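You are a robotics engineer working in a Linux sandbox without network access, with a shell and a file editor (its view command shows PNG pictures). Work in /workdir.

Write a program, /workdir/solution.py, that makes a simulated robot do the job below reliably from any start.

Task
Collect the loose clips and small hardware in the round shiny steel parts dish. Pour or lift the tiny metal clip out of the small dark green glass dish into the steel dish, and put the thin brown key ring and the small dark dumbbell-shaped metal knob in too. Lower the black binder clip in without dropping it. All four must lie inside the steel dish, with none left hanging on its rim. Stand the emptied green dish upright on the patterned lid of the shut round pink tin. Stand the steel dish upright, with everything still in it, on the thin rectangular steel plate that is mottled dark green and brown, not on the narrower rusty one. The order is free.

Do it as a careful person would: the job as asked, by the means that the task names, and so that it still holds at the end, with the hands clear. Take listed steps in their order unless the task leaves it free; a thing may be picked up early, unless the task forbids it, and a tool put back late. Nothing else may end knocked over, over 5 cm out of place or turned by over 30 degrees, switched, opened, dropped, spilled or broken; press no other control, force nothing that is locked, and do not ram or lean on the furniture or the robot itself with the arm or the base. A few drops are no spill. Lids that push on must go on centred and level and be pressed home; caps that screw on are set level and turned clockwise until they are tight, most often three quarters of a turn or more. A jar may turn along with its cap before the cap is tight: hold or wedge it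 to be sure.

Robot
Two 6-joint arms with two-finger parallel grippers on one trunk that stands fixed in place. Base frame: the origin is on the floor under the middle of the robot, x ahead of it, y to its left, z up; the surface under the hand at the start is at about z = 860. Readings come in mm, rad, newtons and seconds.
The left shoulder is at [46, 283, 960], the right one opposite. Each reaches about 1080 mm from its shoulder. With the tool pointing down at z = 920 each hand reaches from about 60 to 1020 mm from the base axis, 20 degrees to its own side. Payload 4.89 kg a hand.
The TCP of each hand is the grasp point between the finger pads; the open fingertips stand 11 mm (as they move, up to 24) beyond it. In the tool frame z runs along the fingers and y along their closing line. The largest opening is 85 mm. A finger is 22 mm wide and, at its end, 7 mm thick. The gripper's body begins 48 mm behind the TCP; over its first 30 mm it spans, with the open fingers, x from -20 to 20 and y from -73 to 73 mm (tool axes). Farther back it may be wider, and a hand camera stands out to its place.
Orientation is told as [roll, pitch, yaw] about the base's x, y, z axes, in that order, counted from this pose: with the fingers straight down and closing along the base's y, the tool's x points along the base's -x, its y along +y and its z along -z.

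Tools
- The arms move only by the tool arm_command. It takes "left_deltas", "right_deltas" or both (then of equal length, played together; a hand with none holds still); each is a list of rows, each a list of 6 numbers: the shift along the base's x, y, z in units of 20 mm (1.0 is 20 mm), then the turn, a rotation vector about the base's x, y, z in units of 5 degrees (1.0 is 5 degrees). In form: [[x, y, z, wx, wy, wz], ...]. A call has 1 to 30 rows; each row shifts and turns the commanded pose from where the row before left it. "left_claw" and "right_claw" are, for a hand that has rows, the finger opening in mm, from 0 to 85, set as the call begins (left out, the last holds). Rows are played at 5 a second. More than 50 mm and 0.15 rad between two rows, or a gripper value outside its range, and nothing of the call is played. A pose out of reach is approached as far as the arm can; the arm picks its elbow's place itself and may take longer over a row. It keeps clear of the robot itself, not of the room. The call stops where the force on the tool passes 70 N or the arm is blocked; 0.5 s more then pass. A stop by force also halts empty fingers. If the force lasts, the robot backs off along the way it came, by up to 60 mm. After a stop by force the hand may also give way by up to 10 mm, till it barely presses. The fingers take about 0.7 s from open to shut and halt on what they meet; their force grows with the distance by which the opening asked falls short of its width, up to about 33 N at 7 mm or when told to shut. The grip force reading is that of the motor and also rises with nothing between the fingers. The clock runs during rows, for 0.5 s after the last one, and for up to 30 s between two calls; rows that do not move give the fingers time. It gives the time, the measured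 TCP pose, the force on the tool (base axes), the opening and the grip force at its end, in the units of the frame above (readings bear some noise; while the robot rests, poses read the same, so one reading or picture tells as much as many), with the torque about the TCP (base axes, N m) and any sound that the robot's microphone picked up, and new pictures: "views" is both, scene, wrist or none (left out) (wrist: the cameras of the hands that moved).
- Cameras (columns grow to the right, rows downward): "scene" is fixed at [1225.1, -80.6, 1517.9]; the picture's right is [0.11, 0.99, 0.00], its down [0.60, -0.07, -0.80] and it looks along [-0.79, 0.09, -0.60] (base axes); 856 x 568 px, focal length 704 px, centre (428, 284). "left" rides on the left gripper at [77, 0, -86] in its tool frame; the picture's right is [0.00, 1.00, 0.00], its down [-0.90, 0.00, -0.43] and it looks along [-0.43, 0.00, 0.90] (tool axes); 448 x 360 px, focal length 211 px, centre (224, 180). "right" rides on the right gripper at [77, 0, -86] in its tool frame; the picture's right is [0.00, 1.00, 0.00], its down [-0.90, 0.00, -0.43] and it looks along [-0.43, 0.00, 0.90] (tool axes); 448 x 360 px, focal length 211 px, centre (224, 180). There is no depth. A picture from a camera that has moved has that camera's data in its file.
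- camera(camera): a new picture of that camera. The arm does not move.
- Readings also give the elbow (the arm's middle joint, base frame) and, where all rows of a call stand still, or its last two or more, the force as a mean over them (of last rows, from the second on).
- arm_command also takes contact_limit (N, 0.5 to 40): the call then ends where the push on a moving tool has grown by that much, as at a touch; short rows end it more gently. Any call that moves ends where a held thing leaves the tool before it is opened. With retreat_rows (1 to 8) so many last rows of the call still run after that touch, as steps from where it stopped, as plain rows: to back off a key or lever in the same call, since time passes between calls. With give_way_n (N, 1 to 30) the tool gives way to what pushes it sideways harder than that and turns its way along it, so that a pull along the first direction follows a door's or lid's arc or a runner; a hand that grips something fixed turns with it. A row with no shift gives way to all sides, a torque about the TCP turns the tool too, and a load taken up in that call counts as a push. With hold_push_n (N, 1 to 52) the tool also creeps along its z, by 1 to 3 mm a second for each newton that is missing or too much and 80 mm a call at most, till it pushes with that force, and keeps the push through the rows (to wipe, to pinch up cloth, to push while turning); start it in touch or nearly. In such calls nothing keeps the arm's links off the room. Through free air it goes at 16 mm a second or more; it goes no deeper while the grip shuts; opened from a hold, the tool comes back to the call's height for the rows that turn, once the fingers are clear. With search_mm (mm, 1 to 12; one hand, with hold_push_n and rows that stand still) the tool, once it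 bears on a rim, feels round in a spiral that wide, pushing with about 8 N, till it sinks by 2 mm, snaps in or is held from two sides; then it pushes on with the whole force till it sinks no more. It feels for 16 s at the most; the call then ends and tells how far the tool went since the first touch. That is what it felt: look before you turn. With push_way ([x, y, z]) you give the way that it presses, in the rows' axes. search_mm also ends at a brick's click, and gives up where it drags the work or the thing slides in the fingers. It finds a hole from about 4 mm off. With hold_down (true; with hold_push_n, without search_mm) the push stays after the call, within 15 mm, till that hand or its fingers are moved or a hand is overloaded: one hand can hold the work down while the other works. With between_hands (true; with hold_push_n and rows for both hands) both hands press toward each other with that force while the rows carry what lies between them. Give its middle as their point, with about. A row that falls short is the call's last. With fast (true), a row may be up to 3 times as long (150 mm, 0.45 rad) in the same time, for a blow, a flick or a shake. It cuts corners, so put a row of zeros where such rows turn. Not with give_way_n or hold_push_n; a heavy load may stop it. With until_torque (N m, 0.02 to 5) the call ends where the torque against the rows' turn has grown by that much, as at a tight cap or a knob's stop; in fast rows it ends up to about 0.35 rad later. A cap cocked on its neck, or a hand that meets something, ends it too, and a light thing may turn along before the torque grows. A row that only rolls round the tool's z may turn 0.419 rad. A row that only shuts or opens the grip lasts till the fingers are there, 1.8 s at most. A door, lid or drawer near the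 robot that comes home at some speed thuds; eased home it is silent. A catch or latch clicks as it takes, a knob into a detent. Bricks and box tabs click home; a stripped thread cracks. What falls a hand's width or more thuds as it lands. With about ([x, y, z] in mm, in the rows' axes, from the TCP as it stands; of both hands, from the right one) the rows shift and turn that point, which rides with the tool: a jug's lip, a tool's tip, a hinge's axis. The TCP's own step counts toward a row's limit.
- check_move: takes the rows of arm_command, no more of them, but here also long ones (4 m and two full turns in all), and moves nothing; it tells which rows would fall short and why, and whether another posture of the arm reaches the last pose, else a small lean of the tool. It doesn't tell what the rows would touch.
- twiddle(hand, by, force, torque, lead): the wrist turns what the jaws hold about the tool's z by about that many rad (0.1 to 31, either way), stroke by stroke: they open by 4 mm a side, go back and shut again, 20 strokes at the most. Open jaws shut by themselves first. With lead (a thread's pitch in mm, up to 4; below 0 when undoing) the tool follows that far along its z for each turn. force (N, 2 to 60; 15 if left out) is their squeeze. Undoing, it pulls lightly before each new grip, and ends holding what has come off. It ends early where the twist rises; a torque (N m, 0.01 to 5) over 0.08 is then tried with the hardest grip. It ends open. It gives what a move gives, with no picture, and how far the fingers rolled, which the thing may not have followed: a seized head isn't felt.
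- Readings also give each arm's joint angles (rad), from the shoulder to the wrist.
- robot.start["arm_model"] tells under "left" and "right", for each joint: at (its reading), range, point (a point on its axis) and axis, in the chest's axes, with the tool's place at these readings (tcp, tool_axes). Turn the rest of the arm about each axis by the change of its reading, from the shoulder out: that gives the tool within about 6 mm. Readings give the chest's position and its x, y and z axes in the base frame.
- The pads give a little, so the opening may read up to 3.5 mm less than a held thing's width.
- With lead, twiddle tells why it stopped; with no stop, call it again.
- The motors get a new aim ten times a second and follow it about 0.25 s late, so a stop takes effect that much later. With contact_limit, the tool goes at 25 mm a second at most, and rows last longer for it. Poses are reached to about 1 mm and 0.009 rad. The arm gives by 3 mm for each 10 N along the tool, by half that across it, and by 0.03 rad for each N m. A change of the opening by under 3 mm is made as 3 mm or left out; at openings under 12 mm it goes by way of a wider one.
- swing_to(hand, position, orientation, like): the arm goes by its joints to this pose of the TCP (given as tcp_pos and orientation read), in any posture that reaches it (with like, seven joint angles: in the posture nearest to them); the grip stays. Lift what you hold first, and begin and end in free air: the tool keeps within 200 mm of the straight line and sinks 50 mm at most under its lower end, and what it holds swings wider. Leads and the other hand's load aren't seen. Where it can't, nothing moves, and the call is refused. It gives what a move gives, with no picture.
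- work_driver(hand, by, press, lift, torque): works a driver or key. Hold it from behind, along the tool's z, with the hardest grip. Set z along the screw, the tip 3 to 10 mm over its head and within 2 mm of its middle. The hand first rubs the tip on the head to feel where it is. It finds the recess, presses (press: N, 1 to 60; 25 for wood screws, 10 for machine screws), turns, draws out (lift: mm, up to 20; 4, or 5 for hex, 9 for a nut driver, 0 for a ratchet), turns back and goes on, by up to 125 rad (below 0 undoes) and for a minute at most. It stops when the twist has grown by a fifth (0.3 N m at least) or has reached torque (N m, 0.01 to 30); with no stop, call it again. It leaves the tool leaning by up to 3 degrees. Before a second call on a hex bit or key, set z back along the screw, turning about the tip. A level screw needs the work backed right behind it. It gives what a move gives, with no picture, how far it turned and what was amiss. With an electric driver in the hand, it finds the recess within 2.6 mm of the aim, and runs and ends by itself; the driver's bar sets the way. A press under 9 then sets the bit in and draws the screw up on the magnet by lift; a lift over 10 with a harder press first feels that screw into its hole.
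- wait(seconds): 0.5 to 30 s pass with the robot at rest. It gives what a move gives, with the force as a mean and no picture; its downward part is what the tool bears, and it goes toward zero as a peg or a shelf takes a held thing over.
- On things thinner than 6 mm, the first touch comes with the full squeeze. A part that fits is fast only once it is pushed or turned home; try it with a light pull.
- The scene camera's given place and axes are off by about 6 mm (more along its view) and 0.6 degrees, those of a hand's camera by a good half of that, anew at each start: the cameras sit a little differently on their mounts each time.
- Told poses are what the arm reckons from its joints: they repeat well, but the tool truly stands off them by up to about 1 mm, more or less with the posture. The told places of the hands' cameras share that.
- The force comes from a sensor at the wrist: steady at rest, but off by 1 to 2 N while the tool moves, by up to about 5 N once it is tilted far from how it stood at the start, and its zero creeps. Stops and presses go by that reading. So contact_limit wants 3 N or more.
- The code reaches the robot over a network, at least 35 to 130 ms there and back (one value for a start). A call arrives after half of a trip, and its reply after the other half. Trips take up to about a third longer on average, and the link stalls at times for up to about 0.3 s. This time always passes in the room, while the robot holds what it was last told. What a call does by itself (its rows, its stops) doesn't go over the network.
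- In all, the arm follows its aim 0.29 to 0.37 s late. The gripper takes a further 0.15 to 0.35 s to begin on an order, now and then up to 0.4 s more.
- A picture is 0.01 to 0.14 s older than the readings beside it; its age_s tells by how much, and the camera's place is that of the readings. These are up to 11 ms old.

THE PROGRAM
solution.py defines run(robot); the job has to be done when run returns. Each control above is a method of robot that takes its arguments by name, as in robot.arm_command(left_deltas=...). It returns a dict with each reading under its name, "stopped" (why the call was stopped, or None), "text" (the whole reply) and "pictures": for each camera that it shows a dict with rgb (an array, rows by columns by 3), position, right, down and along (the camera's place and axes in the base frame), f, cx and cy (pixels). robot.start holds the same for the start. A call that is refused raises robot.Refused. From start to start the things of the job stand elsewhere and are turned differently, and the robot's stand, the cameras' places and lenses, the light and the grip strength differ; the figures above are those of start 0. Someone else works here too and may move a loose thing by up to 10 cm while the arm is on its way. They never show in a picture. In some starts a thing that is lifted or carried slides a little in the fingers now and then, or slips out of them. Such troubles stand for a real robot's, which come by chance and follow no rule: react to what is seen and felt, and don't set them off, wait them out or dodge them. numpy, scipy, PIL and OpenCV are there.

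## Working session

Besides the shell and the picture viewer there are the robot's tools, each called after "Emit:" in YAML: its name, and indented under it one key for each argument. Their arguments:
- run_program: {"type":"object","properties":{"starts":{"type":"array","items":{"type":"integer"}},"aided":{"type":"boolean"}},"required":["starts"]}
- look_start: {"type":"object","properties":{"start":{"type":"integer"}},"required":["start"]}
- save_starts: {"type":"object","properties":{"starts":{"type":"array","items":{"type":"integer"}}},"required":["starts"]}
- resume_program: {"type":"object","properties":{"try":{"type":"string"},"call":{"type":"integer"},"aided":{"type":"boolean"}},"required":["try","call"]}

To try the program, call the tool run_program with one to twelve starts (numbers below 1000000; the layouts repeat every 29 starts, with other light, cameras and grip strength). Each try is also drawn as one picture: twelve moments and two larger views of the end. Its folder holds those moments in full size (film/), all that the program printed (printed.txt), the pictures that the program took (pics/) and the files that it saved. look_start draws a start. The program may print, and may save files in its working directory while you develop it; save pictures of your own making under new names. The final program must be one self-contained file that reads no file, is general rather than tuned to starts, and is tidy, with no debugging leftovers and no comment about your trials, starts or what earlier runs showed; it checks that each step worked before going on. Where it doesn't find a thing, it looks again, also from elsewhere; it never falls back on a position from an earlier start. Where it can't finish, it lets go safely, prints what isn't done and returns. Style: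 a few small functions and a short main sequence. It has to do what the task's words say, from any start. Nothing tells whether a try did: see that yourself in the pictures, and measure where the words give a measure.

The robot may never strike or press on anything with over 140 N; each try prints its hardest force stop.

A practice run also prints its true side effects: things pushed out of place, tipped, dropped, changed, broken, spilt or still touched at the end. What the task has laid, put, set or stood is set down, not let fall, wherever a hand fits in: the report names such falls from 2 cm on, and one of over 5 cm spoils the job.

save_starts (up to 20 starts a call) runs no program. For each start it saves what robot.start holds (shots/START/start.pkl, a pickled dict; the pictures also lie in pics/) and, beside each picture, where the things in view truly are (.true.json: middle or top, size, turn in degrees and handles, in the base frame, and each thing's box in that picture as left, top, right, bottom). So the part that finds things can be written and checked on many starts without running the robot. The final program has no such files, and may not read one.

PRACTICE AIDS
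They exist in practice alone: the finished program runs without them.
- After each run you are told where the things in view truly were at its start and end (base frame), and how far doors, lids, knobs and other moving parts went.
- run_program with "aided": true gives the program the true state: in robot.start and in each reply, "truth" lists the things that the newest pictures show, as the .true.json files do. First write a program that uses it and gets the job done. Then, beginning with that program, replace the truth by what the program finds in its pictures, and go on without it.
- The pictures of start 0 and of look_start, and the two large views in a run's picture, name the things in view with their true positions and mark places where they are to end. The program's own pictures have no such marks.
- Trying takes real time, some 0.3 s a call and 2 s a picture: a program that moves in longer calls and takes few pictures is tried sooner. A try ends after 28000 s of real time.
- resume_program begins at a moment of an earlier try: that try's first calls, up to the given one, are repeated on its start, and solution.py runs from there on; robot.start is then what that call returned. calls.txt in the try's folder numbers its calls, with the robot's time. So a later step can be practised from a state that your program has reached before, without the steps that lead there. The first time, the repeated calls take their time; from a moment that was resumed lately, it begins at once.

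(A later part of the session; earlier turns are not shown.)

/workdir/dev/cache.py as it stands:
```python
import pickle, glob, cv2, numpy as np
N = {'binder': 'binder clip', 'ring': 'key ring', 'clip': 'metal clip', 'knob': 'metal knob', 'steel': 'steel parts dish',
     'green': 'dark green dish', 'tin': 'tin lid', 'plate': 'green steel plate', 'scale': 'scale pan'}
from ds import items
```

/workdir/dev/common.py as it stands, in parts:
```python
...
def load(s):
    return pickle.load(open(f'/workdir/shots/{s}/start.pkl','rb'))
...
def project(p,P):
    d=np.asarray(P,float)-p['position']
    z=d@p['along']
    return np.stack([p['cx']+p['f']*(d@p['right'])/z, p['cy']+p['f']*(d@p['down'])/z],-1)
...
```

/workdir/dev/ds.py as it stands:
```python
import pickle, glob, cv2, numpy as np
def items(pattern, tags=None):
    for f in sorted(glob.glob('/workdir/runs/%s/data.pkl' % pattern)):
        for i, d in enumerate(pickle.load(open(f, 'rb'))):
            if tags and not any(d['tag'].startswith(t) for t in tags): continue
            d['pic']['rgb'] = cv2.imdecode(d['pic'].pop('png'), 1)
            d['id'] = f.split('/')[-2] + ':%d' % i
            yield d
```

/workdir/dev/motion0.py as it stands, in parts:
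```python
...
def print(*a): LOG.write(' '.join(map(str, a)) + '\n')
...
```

View /workdir/dev/b.png

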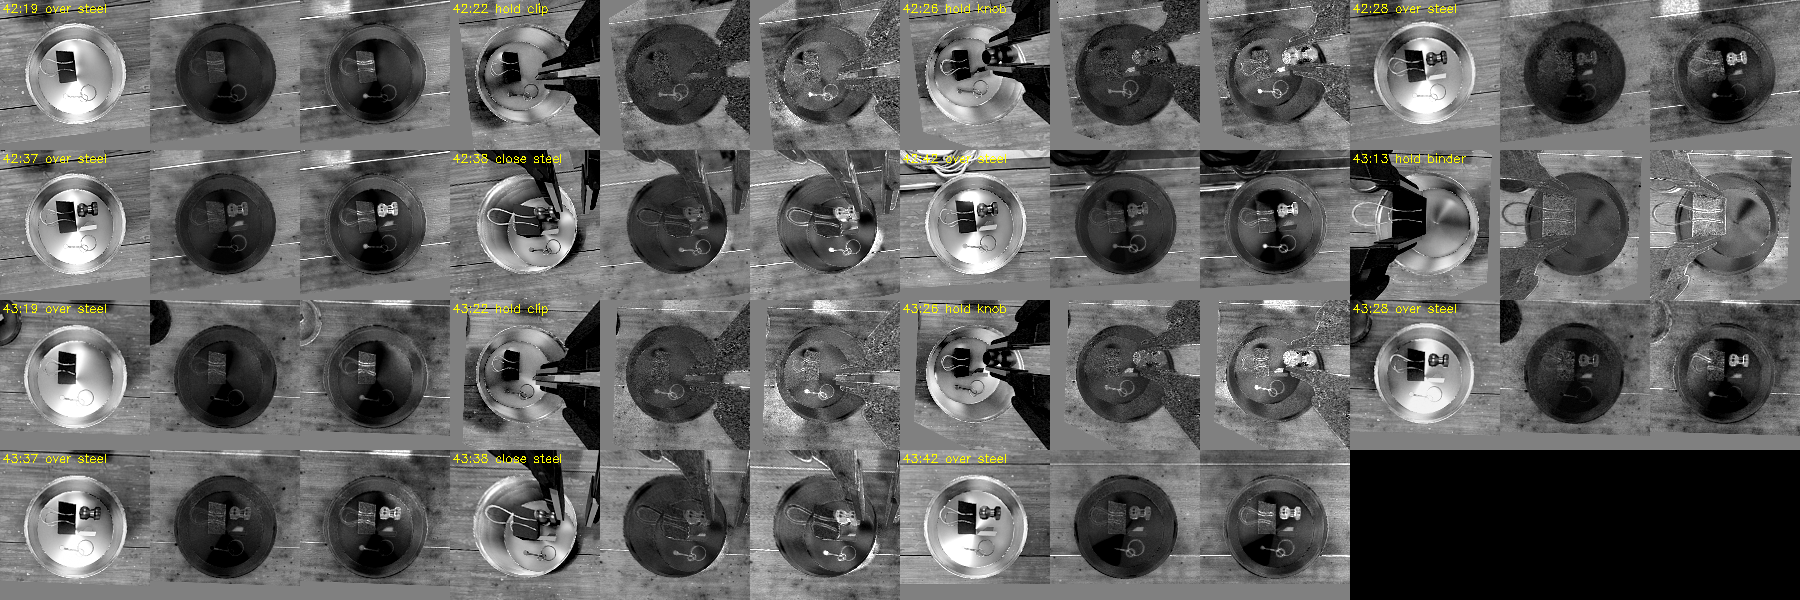

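View /workdir/dev/a.png

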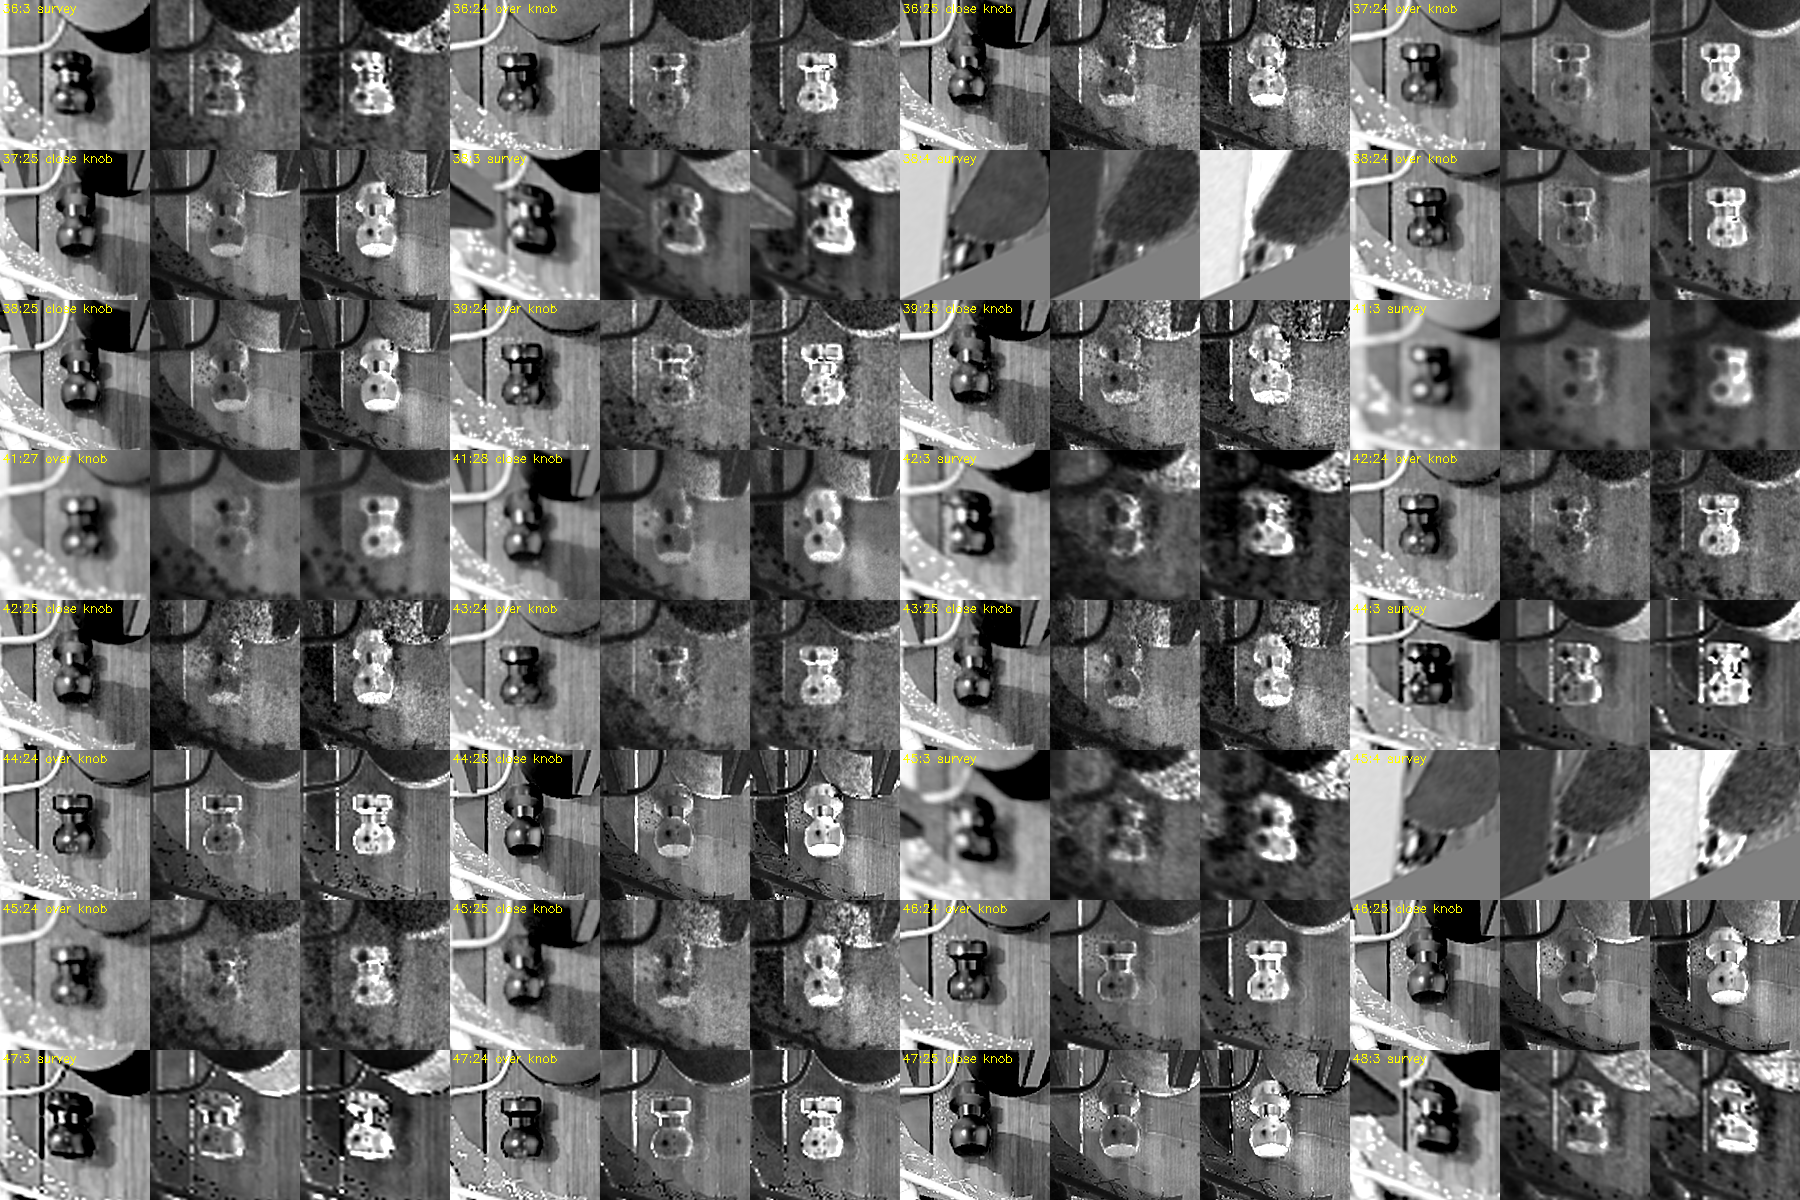

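```bash
cd /workdir/dev && cat > vis.py <<'E'
from collections import namedtuple
import cv2
import numpy as np

TABLE = 860.0
Find = namedtuple('Find', 'score xy angle')

def turned(v, deg):
    c, s = np.cos(np.radians(deg)), np.sin(np.radians(deg))
    return np.asarray(v, float) @ np.array([[c, s], [-s, c]])

def ramp(x, zero, one):
    return np.clip((x - zero) / (one - zero), 0, 1)

def blur(x, sigma):
    return cv2.GaussianBlur(x, (0, 0), sigma)

def tones(pic):
    log = np.log(pic['rgb'].astype(np.float32) + 8)
    t = np.dstack([log.mean(2), log[..., 0] - log[..., 1], log[..., 1] - log[..., 2]])
    wood = (t[..., 1] > .17) & (t[..., 1] < .7) & (t[..., 2] > .1) & (abs(t[..., 1] - t[..., 2]) < .17) & (t[..., 0] > 3.6)
    return t - np.median(t[wood] if wood.any() else t.reshape(-1, 3), 0)

def grid(half, res):
    steps = np.arange(-int(half / res), int(half / res) + 1) * res
    return np.stack(np.meshgrid(steps, steps, indexing='ij'), -1)

def top_view(pic, xy, z):
    ray = np.dstack([xy, np.full(xy.shape[:2], z)]) - pic['position']
    depth = np.maximum(ray @ pic['along'], 1)
    u, v = ray @ pic['right'] / depth, ray @ pic['down'] / depth
    col, row = np.float32(pic['cx'] + pic['f'] * u - .5), np.float32(pic['cy'] + pic['f'] * v - .5)
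    rows, cols = pic['rgb'].shape[:2]
    seen = (col > 0) & (col < cols - 1) & (row > 0) & (row < rows - 1) & (v < .12 + np.maximum(abs(u) - .57, 0) / 1.5)
    return cv2.remap(tones(pic), col, row, cv2.INTER_LINEAR, borderMode=cv2.BORDER_REPLICATE), np.float32(seen)

def disc(p, r, at=(0, 0)):
    return np.linalg.norm(p - at, axis=-1) - r

def box(p, half, at=(0, 0)):
    return (abs(p - at) - half).max(-1)

class View:
    def __init__(s, pic, centre, half, z, res):
        s.xy = grid(half, res) + centre
        t, s.seen = top_view(pic, s.xy, z)
        rows, cols = np.flatnonzero(s.seen.any(1)), np.flatnonzero(s.seen.any(0))
        s.res = res
        s.light, s.red, s.yellow = np.moveaxis(t, -1, 0)
        s.green = s.yellow - s.red
    def mean(s, f, w, least=.7):
        w = np.float32(w / w.sum())
        share = cv2.filter2D(s.seen, -1, w, borderType=cv2.BORDER_CONSTANT)
        return cv2.filter2D(f * s.seen, -1, w, borderType=cv2.BORDER_CONSTANT) / np.maximum(share, least)
    def contrast(s, f, d, margin, least=.7):
        inside = ramp(d, s.res / 2, -s.res / 2)
        around = ramp(d, margin + s.res / 2, margin - s.res / 2) - inside
        return s.mean(f, inside, least) + s.mean(1 - f, around, least) - 1
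E
cat > ev.py <<'E'
import sys, importlib, pickle, os, time, collections
from cache import *; from common import project
from vis import *
np.set_printoptions(precision=2,suppress=True,linewidth=200)
def evaluate(n, finder, z, tags, pat='00[78]_start*', off=(0,0), dyaw=0, sym=360, half=300, show=0, cond=None, far=25):
    """finder(pic, centre, half) -> (scoremap, anglemap, xy)"""
    R=collections.defaultdict(list); t0=time.time(); k=0; worst=[]
    for d in items(pat,tags):
        if d['cam']=='scene': continue
        p=d['pic']; t=d['truth'].get(N[n])
        if not t: continue
        if cond and not cond(d,t): continue
        c=np.array(t['centre'][:2])+turned(off,t.get('yaw',0))
        u=project(p,[*c,z])
        vis_=25<u[0]<423 and 15<u[1]<185
        ctr=p['position'][:2]+p['along'][:2]*100
        S,A,xy=finder(p,ctr,half); k+=1
        dist=np.linalg.norm(xy-c,axis=-1)
        Sf=np.where(dist>far,S,-9); j=np.unravel_index(Sf.argmax(),S.shape)
        if vis_ and dist.min()<2:
            i=np.unravel_index(np.where(dist<=far,S,-9).argmax(),S.shape)
            e=xy[i]-c; ea=(A[i]-t.get('yaw',0)-dyaw+sym/2)%sym-sym/2
            R[d['tag']].append((S[i],Sf[j],np.hypot(*e),abs(ea),S[i]-Sf[j])); worst.append((S[i]-Sf[j],d['id'],d['tag'],S[i],Sf[j],xy[j],e,ea))
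        else:
            R['(not in view)'].append((0,Sf[j],0,0,0)); worst.append((9-Sf[j],d['id'],d['tag'],0,Sf[j],xy[j],c,0))
    for tag,v in R.items():
        v=np.array(v); print('%-14s n=%3d true min %.2f med %.2f | false max %.2f med %.2f | margin min %.2f | err med %.1f max %.1f | ang med %.0f max %.0f'%(tag,len(v),v[:,0].min(),np.median(v[:,0]),v[:,1].max(),np.median(v[:,1]),v[:,4].min(),np.median(v[:,2]),v[:,2].max(),np.median(v[:,3]),v[:,3].max()))
    print('  %.2f s/pic'%((time.time()-t0)/max(k,1)))
    worst.sort(key=lambda w:w[0])
    for w in worst[:show]+[w for w in worst if w[0]>5][:show]: print('   ',w[1],w[2],'true %.2f false %.2f'%w[3:5],w[5],w[6],'%.0f'%w[7])
def search(fn, z, res, size, angles):
    def finder(p,c,half):
        v=View(p,c,half,z,res); g=grid(size,res); sc=fn(v)
        S=np.full(v.seen.shape,-9,np.float32); A=S*0
        for a in angles:
            s=sc(turned(g,-a)); m=s>S; S[m]=s[m]; A[m]=a
        return S,A,v.xy
    return finder
E
cat > e_a.py <<'E'
from ev import *
def tin(v):
    f=ramp(v.red-v.yellow,.4,.8)
    return lambda p: v.contrast(f,abs(disc(p,50.5))-4.5,6,.4)
def steel(v):
    f=ramp(v.red,-.04,-.16)
    return lambda p: v.contrast(f,disc(p,74),8,.5)
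def steel2(v):
    f=ramp(v.red,-.0,-.2)
    def sc(p):
        d=disc(p,74)
        return v.mean(f,(d<0)&(d>-10),.5)+v.mean(1-f,(d>0)&(d<8),.5)-1
    return sc
def green(v):
    f=ramp(blur(v.green,1),.08,.22)*ramp(v.yellow,.25,.12)
    return lambda p: v.contrast(f,disc(p,43),8)
def plate(v):
    f=ramp(blur(v.green,1),.02,.1)*ramp(v.yellow,.2,.08)
    return lambda p: v.contrast(f,box(p,(82,36)),10)
low=lambda d,t: True
print('tin'); evaluate('tin',search(tin,879,1.5,65,[0]),879,['survey','over tin','over green','carry0 green','carry1 green'],show=2)
print('steel'); evaluate('steel',search(steel,902,1.5,85,[0]),902,['survey','over steel','hold','put','close steel'],show=2)
print('steel2'); evaluate('steel',search(steel2,902,1.5,85,[0]),902,['survey','over steel','hold','put','close steel'],show=2)
print('green'); evaluate('green',search(green,871,1.5,55,[0]),871,['survey','over clip','close clip','over green','close green','over plate'],show=2,cond=lambda d,t:t['centre'][2]<875)
print('plate'); evaluate('plate',search(plate,862,2,105,range(0,180,6)),862,['survey','over binder','over plate'],sym=180,show=4,far=40)
E
python e_a.py
```

```text
tin
(not in view)  n=114 true min 0.00 med 0.00 | false max 0.12 med 0.01 | margin min 0.00 | err med 0.0 max 0.0 | ang med 0 max 0
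survey         n= 12 true min 0.59 med 0.65 | false max 0.18 med 0.14 | margin min 0.46 | err med 2.8 max 7.5 | ang med 90 max 90
over tin       n= 18 true min 0.59 med 0.71 | false max 0.14 med 0.12 | margin min 0.47 | err med 3.3 max 6.4 | ang med 90 max 90
over green     n= 18 true min 0.66 med 0.77 | false max 0.15 med 0.13 | margin min 0.51 | err med 3.2 max 7.3 | ang med 90 max 90
  0.06 s/pic
    008_start38:3 survey true 0.61 false 0.15 [728.33 280.7 ] [-3.17 -4.3 ] -90
    008_start45:3 survey true 0.61 false 0.16 [730.67 285.9 ] [0.67 0.9 ] -90
    007_start6:30 carry0 green true 0.00 false 0.12 [629.65 308.94] [732. 323.] 0
    008_start48:34 carry0 green true 0.00 false 0.11 [578.87 257.35] [682. 273.] 0
steel
(not in view)  n=114 true min 0.00 med 0.00 | false max 0.64 med 0.41 | margin min 0.00 | err med 0.0 max 0.0 | ang med 0 max 0
survey         n= 19 true min 0.50 med 0.73 | false max 0.56 med 0.43 | margin min 0.13 | err med 4.6 max 9.5 | ang med 93 max 178
put ring       n=  7 true min 0.03 med 0.54 | false max 0.44 med 0.35 | margin min -0.02 | err med 2.6 max 15.3 | ang med 125 max 176
over steel     n= 72 true min 0.36 med 0.62 | false max 0.49 med 0.35 | margin min -0.07 | err med 3.0 max 10.7 | ang med 98 max 180
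hold clip      n= 18 true min 0.25 med 0.47 | false max 0.46 med 0.28 | margin min 0.08 | err med 4.4 max 14.1 | ang med 97 max 178
put clip       n= 18 true min 0.27 med 0.48 | false max 0.43 med 0.27 | margin min 0.08 | err med 4.5 max 12.0 | ang med 97 max 178
hold knob      n= 18 true min 0.28 med 0.51 | false max 0.43 med 0.31 | margin min 0.02 | err med 4.6 max 14.2 | ang med 97 max 178
put knob       n= 18 true min 0.34 med 0.51 | false max 0.41 med 0.32 | margin min 0.06 | err med 4.7 max 14.9 | ang med 97 max 178
close steel    n= 18 true min 0.50 med 0.74 | false max 0.55 med 0.48 | margin min 0.09 | err med 4.6 max 7.5 | ang med 97 max 178
hold ring      n=  4 true min 0.43 med 0.56 | false max 0.39 med 0.34 | margin min 0.14 | err med 4.8 max 14.8 | ang med 126 max 176
  0.04 s/pic
    007_start6:24 over steel true 0.42 false 0.49 [591.19 199.75] [ 0.69 -5.25] 93
    008_start45:18 put ring true 0.03 false 0.05 [245.37 -66.15] [ 1.87 -2.15] -49
    007_start0:3 survey true 0.00 false 0.64 [350.87  -7.05] [340. -30.] 0
    008_start36:6 survey true 0.00 false 0.59 [318.3   15.44] [309.  39.] 0
steel2
(not in view)  n=114 true min 0.00 med 0.00 | false max 0.34 med 0.15 | margin min 0.00 | err med 0.0 max 0.0 | ang med 0 max 0
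survey         n= 19 true min 0.42 med 0.60 | false max 0.20 med 0.15 | margin min 0.31 | err med 4.6 max 9.5 | ang med 93 max 178
put ring       n=  7 true min 0.17 med 0.48 | false max 0.15 med 0.12 | margin min 0.11 | err med 2.4 max 11.1 | ang med 125 max 176
over steel     n= 72 true min 0.32 med 0.49 | false max 0.26 med 0.16 | margin min 0.09 | err med 3.1 max 9.5 | ang med 98 max 180
hold clip      n= 18 true min 0.30 med 0.45 | false max 0.24 med 0.12 | margin min 0.20 | err med 2.9 max 10.0 | ang med 97 max 178
put clip       n= 18 true min 0.31 med 0.46 | false max 0.21 med 0.13 | margin min 0.20 | err med 3.0 max 9.5 | ang med 97 max 178
hold knob      n= 18 true min 0.26 med 0.45 | false max 0.20 med 0.12 | margin min 0.15 | err med 3.3 max 10.9 | ang med 97 max 178
put knob       n= 18 true min 0.30 med 0.46 | false max 0.19 med 0.13 | margin min 0.18 | err med 3.0 max 11.6 | ang med 97 max 178
close steel    n= 18 true min 0.51 med 0.67 | false max 0.19 med 0.14 | margin min 0.37 | err med 3.7 max 6.6 | ang med 97 max 178
hold ring      n=  4 true min 0.46 med 0.52 | false max 0.15 med 0.11 | margin min 0.34 | err med 2.5 max 7.5 | ang med 126 max 176
  0.04 s/pic
    008_start41:45 over steel true 0.33 false 0.24 [ 628.56 -503.17] [-6.44  0.83] -128
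    008_start45:18 put ring true 0.17 false 0.06 [254.37 -60.15] [ 1.87 -0.65] -49
    008_start41:3 survey true 0.00 false 0.34 [704.87  -0.98] [388. -34.] 0
    008_start43:4 survey true 0.00 false 0.29 [ 486.71 -249.82] [506. 112.] 0
green
(not in view)  n= 55 true min 0.00 med 0.00 | false max 0.42 med 0.08 | margin min 0.00 | err med 0.0 max 0.0 | ang med 0 max 0
survey         n= 18 true min 0.41 med 0.67 | false max 0.37 med 0.30 | margin min 0.13 | err med 3.7 max 7.8 | ang med 90 max 90
over clip      n= 18 true min 0.70 med 0.78 | false max 0.41 med 0.29 | margin min 0.30 | err med 3.0 max 7.6 | ang med 90 max 90
close clip     n= 17 true min 0.62 med 0.67 | false max 0.40 med 0.35 | margin min 0.24 | err med 2.0 max 6.7 | ang med 90 max 90
over green     n= 18 true min 0.77 med 0.84 | false max 0.49 med 0.35 | margin min 0.30 | err med 3.2 max 7.1 | ang med 90 max 90
close green    n= 18 true min 0.72 med 0.82 | false max 0.39 med 0.36 | margin min 0.35 | err med 2.4 max 8.0 | ang med 90 max 90
  0.06 s/pic
    007_start5:5 survey true 0.46 false 0.33 [522.19 237.61] [4.19 2.61] -90
    007_start2:5 survey true 0.41 false 0.22 [512.02 177.68] [ 7.52 -0.82] -90
    008_start38:4 survey true 0.00 false 0.42 [ 556.71 -447.69] [550. 150.] 0
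    008_start48:21 close clip true 0.00 false 0.42 [540.18 173.05] [550. 150.] 0
plate
(not in view)  n= 57 true min 0.00 med 0.00 | false max 0.52 med 0.36 | margin min 0.00 | err med 0.0 max 0.0 | ang med 0 max 0
survey         n= 15 true min 0.49 med 0.63 | false max 0.50 med 0.41 | margin min 0.13 | err med 3.4 max 10.5 | ang med 6 max 10
over binder    n= 18 true min 0.57 med 0.67 | false max 0.51 med 0.41 | margin min 0.14 | err med 3.1 max 7.5 | ang med 6 max 10
over plate     n= 18 true min 0.61 med 0.71 | false max 0.57 med 0.48 | margin min 0.10 | err med 2.8 max 7.4 | ang med 5 max 9
  0.42 s/pic
    007_start3:32 over plate true 0.65 false 0.55 [ 655.59 -333.68] [-7.41 -0.68] 6
    007_start6:32 over plate true 0.65 false 0.53 [ 562.34 -224.62] [-1.66 -2.62] 7
    008_start38:4 survey true 0.49 false 0.37 [ 559.21 -450.19] [-0.79 -5.19] 8
    008_start42:11 over binder true 0.63 false 0.49 [ 791.62 -343.99] [-3.38 -1.99] 10
    007_start2:6 survey true 0.00 false 0.52 [ 738.28 -419.85] [ 479. -409.] 0
    008_start47:5 survey true 0.00 false 0.51 [372.36 -33.84] [ 609. -202.] 0
    007_start5:5 survey true 0.00 false 0.50 [744.19 420.11] [ 487. -282.] 0
    008_start37:6 survey true 0.00 false 0.49 [469.41  26.85] [ 656. -193.] 0
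```

```bash
cd /workdir/dev && cat > cal.py <<'E'
from vis import *
from itertools import combinations
from scipy.optimize import least_squares
from scipy.spatial.transform import Rotation

def axes(pic): return np.array([pic['right'], pic['down'], pic['along']])
def remounted(pic, fix):
    a = axes(pic)
    right, down, along = Rotation.from_rotvec(fix[3:], degrees=True).as_matrix() @ a
    return {**pic, 'position': pic['position'] + fix[:3] @ a, 'right': right, 'down': down, 'along': along}
def on_bench(pic, fix, xy):
    rays = (np.c_[xy, np.full(len(xy), TABLE)] - pic['position']) @ axes(pic).T
    pic = remounted(pic, fix)
    rays = rays @ axes(pic)
    return (pic['position'] + rays * (TABLE - pic['position'][2]) / rays[:, 2:])[:, :2]
def calibrate(pics, centre, verbose=False):
    xy = grid(260, 1.) + centre
    views = []
    for pic in pics:
        t, seen = top_view(pic, xy, TABLE)
        grain = blur(t[..., 0], 1) - blur(t[..., 0], 6)
        wood = np.uint8(seen * (abs(blur(t[..., 1], 3)) < .12) * (abs(blur(t[..., 0], 3)) < .7))
        views.append((pic, np.uint8(np.clip(128 + 600 * grain, 0, 255)), cv2.erode(wood, np.ones((25, 25)))))
    pairs = []
    for (p, a, wood_a), (q, b, wood_b) in combinations(views, 2):
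        spots = cv2.goodFeaturesToTrack(a, 80, .01, 15, mask=wood_a * wood_b, blockSize=7)
        here, there = [], []
        for col, row in [] if spots is None else np.int32(spots[:, 0]):
            if min(col, row) < 32 or max(col, row) > len(xy) - 33: continue
            m = cv2.matchTemplate(b[row - 32:row + 33, col - 32:col + 33], a[row - 14:row + 15, col - 14:col + 15], cv2.TM_CCOEFF_NORMED)
            _, best, _, (dc, dr) = cv2.minMaxLoc(m)
            if best > .6:
                here.append(xy[row, col]); there.append(xy[row + dr - 18, col + dc - 18])
        if here: pairs.append((p, np.array(here), q, np.array(there)))
    def gaps(fix):
        return np.concatenate([fix / [6, 6, 6, .6, .6, .6]] + [(on_bench(p, fix, a) - on_bench(q, fix, b)).ravel() for p, a, q, b in pairs])
    fix = least_squares(gaps, np.zeros(6), loss='soft_l1').x
    r = least_squares(gaps, fix, loss='cauchy')
    if verbose: print([len(x[1]) for x in pairs], 'before %.1f after %.2f' % (np.median(abs(gaps(np.zeros(6)))), np.median(abs(r.fun))), r.x)
    return r.x
if __name__=='__main__':
    from cache import *; import collections, pickle, time
    np.set_printoptions(precision=2,suppress=True,linewidth=200)
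    G=collections.defaultdict(list)
    for d in items('008_start*',['calib','survey']): G[d['id'].split(':')[0],d['cam']].append(d['pic'])
    out={}
    for k,v in G.items():
        t=time.time(); print(k,v[0]['f'],end=' '); out[k]=calibrate(v,np.array([450,300 if k[1]=='left' else -300]),True)
    print(time.time()-t)
    pickle.dump(out,open('fix.pkl','wb'))
E
python cal.py
cat >> cache.py <<'E'
import os
from cal import remounted
_items=items
FIX=pickle.load(open('/workdir/dev/fix.pkl','rb'))
def items(pattern,tags=None):
    for d in _items(pattern,tags):
        k=(d['id'].split(':')[0],d['cam'])
        if k in FIX: d['pic']=remounted(d['pic'],FIX[k])
        yield d
E
sed -i "s/pat='00\[78\]_start\*'/pat='008_start*'/" ev.py; python e_a.py | grep -v '^    '
```

```text
('008_start36', 'left') 210.7 [11, 42, 46, 79, 80, 80] before 4.0 after 0.33 [-3.14 -1.4  -6.86  0.15  0.12  0.08]
('008_start36', 'right') 210.7 [16, 72, 69, 78, 78, 80] before 1.0 after 0.31 [-0.19  1.12 -2.14 -0.18 -0.19 -0.08]
('008_start37', 'left') 210.7 [9, 67, 63, 65, 68, 79] before 2.0 after 0.28 [ 1.63 -1.46 -2.76  0.08  0.07  0.28]
('008_start37', 'right') 210.7 [5, 72, 74, 65, 64, 80] before 1.0 after 0.14 [ 0.66 -0.13 -4.01  0.1   0.12 -0.2 ]
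('008_start38', 'left') 210.7 [10, 60, 71, 76, 79, 80] before 3.0 after 0.19 [ 1.5   1.4  -5.21  0.34 -0.29  0.04]
('008_start38', 'right') 210.7 [9, 72, 73, 78, 77, 80] before 1.0 after 0.18 [-0.4  -1.97  2.57  0.14 -0.21  0.  ]
('008_start39', 'left') 210.7 [5, 78, 76, 53, 57, 78] before 2.0 after 0.29 [-3.1  -2.1   5.39 -0.14 -0.52 -0.19]
('008_start39', 'right') 210.7 [6, 76, 74, 45, 41, 80] before 5.0 after 0.21 [ 0.94  0.54 -8.36 -0.12  0.18  0.13]
('008_start41', 'left') 210.7 [11, 37, 42, 79, 80, 79] before 3.0 after 0.28 [-1.56  1.37  2.48  0.32 -0.21 -0.15]
('008_start41', 'right') 210.7 [8, 51, 45, 78, 78, 80] before 5.0 after 0.22 [ 2.17 -2.43  9.33  0.41 -0.36  0.39]
('008_start42', 'left') 210.7 [12, 56, 56, 78, 79, 80] before 2.0 after 0.19 [-0.95 -1.69 -0.46 -0.07 -0.24  0.  ]
('008_start42', 'right') 210.7 [10, 75, 78, 79, 80, 80] before 2.0 after 0.21 [ 0.81 -1.42 -2.97  0.09 -0.15  0.26]
('008_start43', 'left') 210.7 [11, 71, 69, 76, 75, 79] before 2.0 after 0.24 [-1.27  0.95 -5.07 -0.3  -0.16  0.22]
('008_start43', 'right') 210.7 [3, 70, 64, 70, 77, 80] before 4.0 after 0.19 [ 1.04  2.71  4.07  0.02 -0.08  0.18]
('008_start44', 'left') 210.7 [8, 57, 55, 77, 77, 80] before 1.0 after 0.18 [-0.29  0.3  -4.68  0.06  0.12  0.13]
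('008_start44', 'right') 210.7 [10, 76, 80, 77, 76, 80] before 2.0 after 0.28 [ 2.71 -3.76  6.63  0.54  0.33  0.21]
('008_start45', 'left') 210.7 [14, 73, 76, 78, 78, 80] before 2.0 after 0.22 [ 1.15 -1.11 -4.35  0.22  0.36  0.12]
('008_start45', 'right') 210.7 [8, 60, 61, 47, 71, 80] before 2.0 after 0.27 [ 1.18  0.16 -1.75 -0.26  0.17 -0.24]
('008_start46', 'left') 210.7 [5, 74, 74, 70, 74, 80] before 3.0 after 0.27 [ 1.58 -0.2  -0.76 -0.59  0.05 -0.09]
('008_start46', 'right') 210.7 [5, 69, 64, 59, 54, 79] before 3.0 after 0.16 [ 0.56 -1.5  -5.66  0.27  0.04  0.3 ]
('008_start47', 'left') 210.7 [11, 56, 59, 78, 79, 80] before 2.0 after 0.16 [-1.27 -0.19  1.48 -0.19  0.19  0.12]
('008_start47', 'right') 210.7 [10, 73, 71, 75, 77, 80] before 3.0 after 0.25 [ 0.3  -2.76  0.56 -0.04 -0.36  0.02]
('008_start48', 'left') 210.7 [10, 59, 70, 80, 80, 80] before 7.0 after 0.24 [1.48 4.58 6.75 0.11 0.02 0.03]
('008_start48', 'right') 210.7 [11, 71, 70, 77, 74, 79] before 3.0 after 0.16 [-0.46  3.82 -1.55  0.09 -0.04  0.1 ]
0.1650078296661377
tin
survey         n=  7 true min 0.63 med 0.67 | false max 0.17 med 0.16 | margin min 0.48 | err med 0.9 max 2.2 | ang med 90 max 90
(not in view)  n= 77 true min 0.00 med 0.00 | false max 0.16 med 0.01 | margin min 0.00 | err med 0.0 max 0.0 | ang med 0 max 0
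over tin       n= 12 true min 0.73 med 0.75 | false max 0.14 med 0.12 | margin min 0.61 | err med 1.2 max 1.7 | ang med 90 max 90
over green     n= 12 true min 0.75 med 0.82 | false max 0.15 med 0.13 | margin min 0.63 | err med 1.2 max 1.6 | ang med 90 max 90
  0.06 s/pic
steel
(not in view)  n= 76 true min 0.00 med 0.00 | false max 0.59 med 0.41 | margin min 0.00 | err med 0.0 max 0.0 | ang med 0 max 0
survey         n= 12 true min 0.55 med 0.66 | false max 0.55 med 0.39 | margin min 0.08 | err med 1.6 max 10.7 | ang med 94 max 178
hold ring      n=  2 true min 0.41 med 0.50 | false max 0.37 med 0.30 | margin min 0.19 | err med 3.9 max 4.0 | ang med 168 max 176
put ring       n=  5 true min 0.03 med 0.54 | false max 0.44 med 0.35 | margin min -0.01 | err med 4.0 max 6.2 | ang med 125 max 176
over steel     n= 48 true min 0.48 med 0.60 | false max 0.49 med 0.34 | margin min 0.06 | err med 1.6 max 4.0 | ang med 94 max 180
hold clip      n= 12 true min 0.27 med 0.52 | false max 0.47 med 0.28 | margin min 0.13 | err med 2.7 max 4.0 | ang med 94 max 178
put clip       n= 12 true min 0.29 med 0.52 | false max 0.42 med 0.30 | margin min 0.12 | err med 3.0 max 4.1 | ang med 94 max 178
hold knob      n= 11 true min 0.35 med 0.59 | false max 0.42 med 0.30 | margin min 0.15 | err med 2.5 max 4.2 | ang med 86 max 178
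put knob       n= 12 true min 0.37 med 0.53 | false max 0.42 med 0.31 | margin min 0.16 | err med 2.5 max 4.0 | ang med 94 max 178
close steel    n= 12 true min 0.49 med 0.76 | false max 0.54 med 0.48 | margin min 0.20 | err med 2.9 max 4.6 | ang med 94 max 178
put binder     n=  2 true min 0.60 med 0.66 | false max 0.41 med 0.39 | margin min 0.23 | err med 2.6 max 2.7 | ang med 140 max 178
  0.04 s/pic
steel2
(not in view)  n= 76 true min 0.00 med 0.00 | false max 0.33 med 0.14 | margin min 0.00 | err med 0.0 max 0.0 | ang med 0 max 0
survey         n= 12 true min 0.49 med 0.54 | false max 0.20 med 0.13 | margin min 0.30 | err med 1.7 max 2.6 | ang med 94 max 178
hold ring      n=  2 true min 0.46 med 0.51 | false max 0.10 med 0.10 | margin min 0.36 | err med 2.2 max 2.5 | ang med 168 max 176
put ring       n=  5 true min 0.18 med 0.53 | false max 0.16 med 0.11 | margin min 0.12 | err med 2.0 max 2.5 | ang med 125 max 176
over steel     n= 48 true min 0.42 med 0.49 | false max 0.25 med 0.15 | margin min 0.21 | err med 1.8 max 3.1 | ang med 94 max 180
hold clip      n= 12 true min 0.35 med 0.50 | false max 0.24 med 0.13 | margin min 0.25 | err med 1.4 max 2.6 | ang med 94 max 178
put clip       n= 12 true min 0.37 med 0.49 | false max 0.20 med 0.13 | margin min 0.25 | err med 1.8 max 2.5 | ang med 94 max 178
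hold knob      n= 11 true min 0.40 med 0.54 | false max 0.17 med 0.12 | margin min 0.29 | err med 1.6 max 2.6 | ang med 86 max 178
put knob       n= 12 true min 0.40 med 0.50 | false max 0.18 med 0.14 | margin min 0.29 | err med 1.6 max 2.6 | ang med 94 max 178
close steel    n= 12 true min 0.55 med 0.69 | false max 0.16 med 0.14 | margin min 0.46 | err med 1.7 max 2.9 | ang med 94 max 178
put binder     n=  2 true min 0.58 med 0.60 | false max 0.14 med 0.14 | margin min 0.44 | err med 2.0 max 2.7 | ang med 140 max 178
  0.04 s/pic
green
survey         n= 12 true min 0.51 med 0.67 | false max 0.34 med 0.31 | margin min 0.28 | err med 0.9 max 1.5 | ang med 90 max 90
(not in view)  n= 41 true min 0.00 med 0.00 | false max 0.42 med 0.09 | margin min 0.00 | err med 0.0 max 0.0 | ang med 0 max 0
over clip      n= 12 true min 0.75 med 0.78 | false max 0.30 med 0.29 | margin min 0.46 | err med 0.6 max 1.1 | ang med 90 max 90
over green     n= 12 true min 0.82 med 0.84 | false max 0.36 med 0.34 | margin min 0.46 | err med 0.5 max 2.7 | ang med 90 max 90
close green    n= 12 true min 0.80 med 0.81 | false max 0.37 med 0.35 | margin min 0.43 | err med 1.4 max 2.1 | ang med 90 max 90
close clip     n=  7 true min 0.66 med 0.67 | false max 0.35 med 0.33 | margin min 0.31 | err med 1.5 max 3.0 | ang med 90 max 90
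  0.05 s/pic
plate
(not in view)  n= 37 true min 0.00 med 0.00 | false max 0.51 med 0.35 | margin min 0.00 | err med 0.0 max 0.0 | ang med 0 max 0
survey         n= 11 true min 0.52 med 0.62 | false max 0.44 med 0.40 | margin min 0.14 | err med 1.7 max 2.8 | ang med 5 max 10
over binder    n= 12 true min 0.63 med 0.67 | false max 0.49 med 0.40 | margin min 0.14 | err med 1.8 max 5.9 | ang med 5 max 10
over plate     n= 12 true min 0.63 med 0.72 | false max 0.56 med 0.46 | margin min 0.17 | err med 1.4 max 3.1 | ang med 4 max 9
  0.45 s/pic
```

```bash
cd /workdir/dev && python t5.py binder "over binder,close binder,survey" 874 50 '008_start*' && cp a.png b.png && python t5.py clip "over clip,close clip,put clip" 872 30 '008_start*'
```

```text
35
36
```

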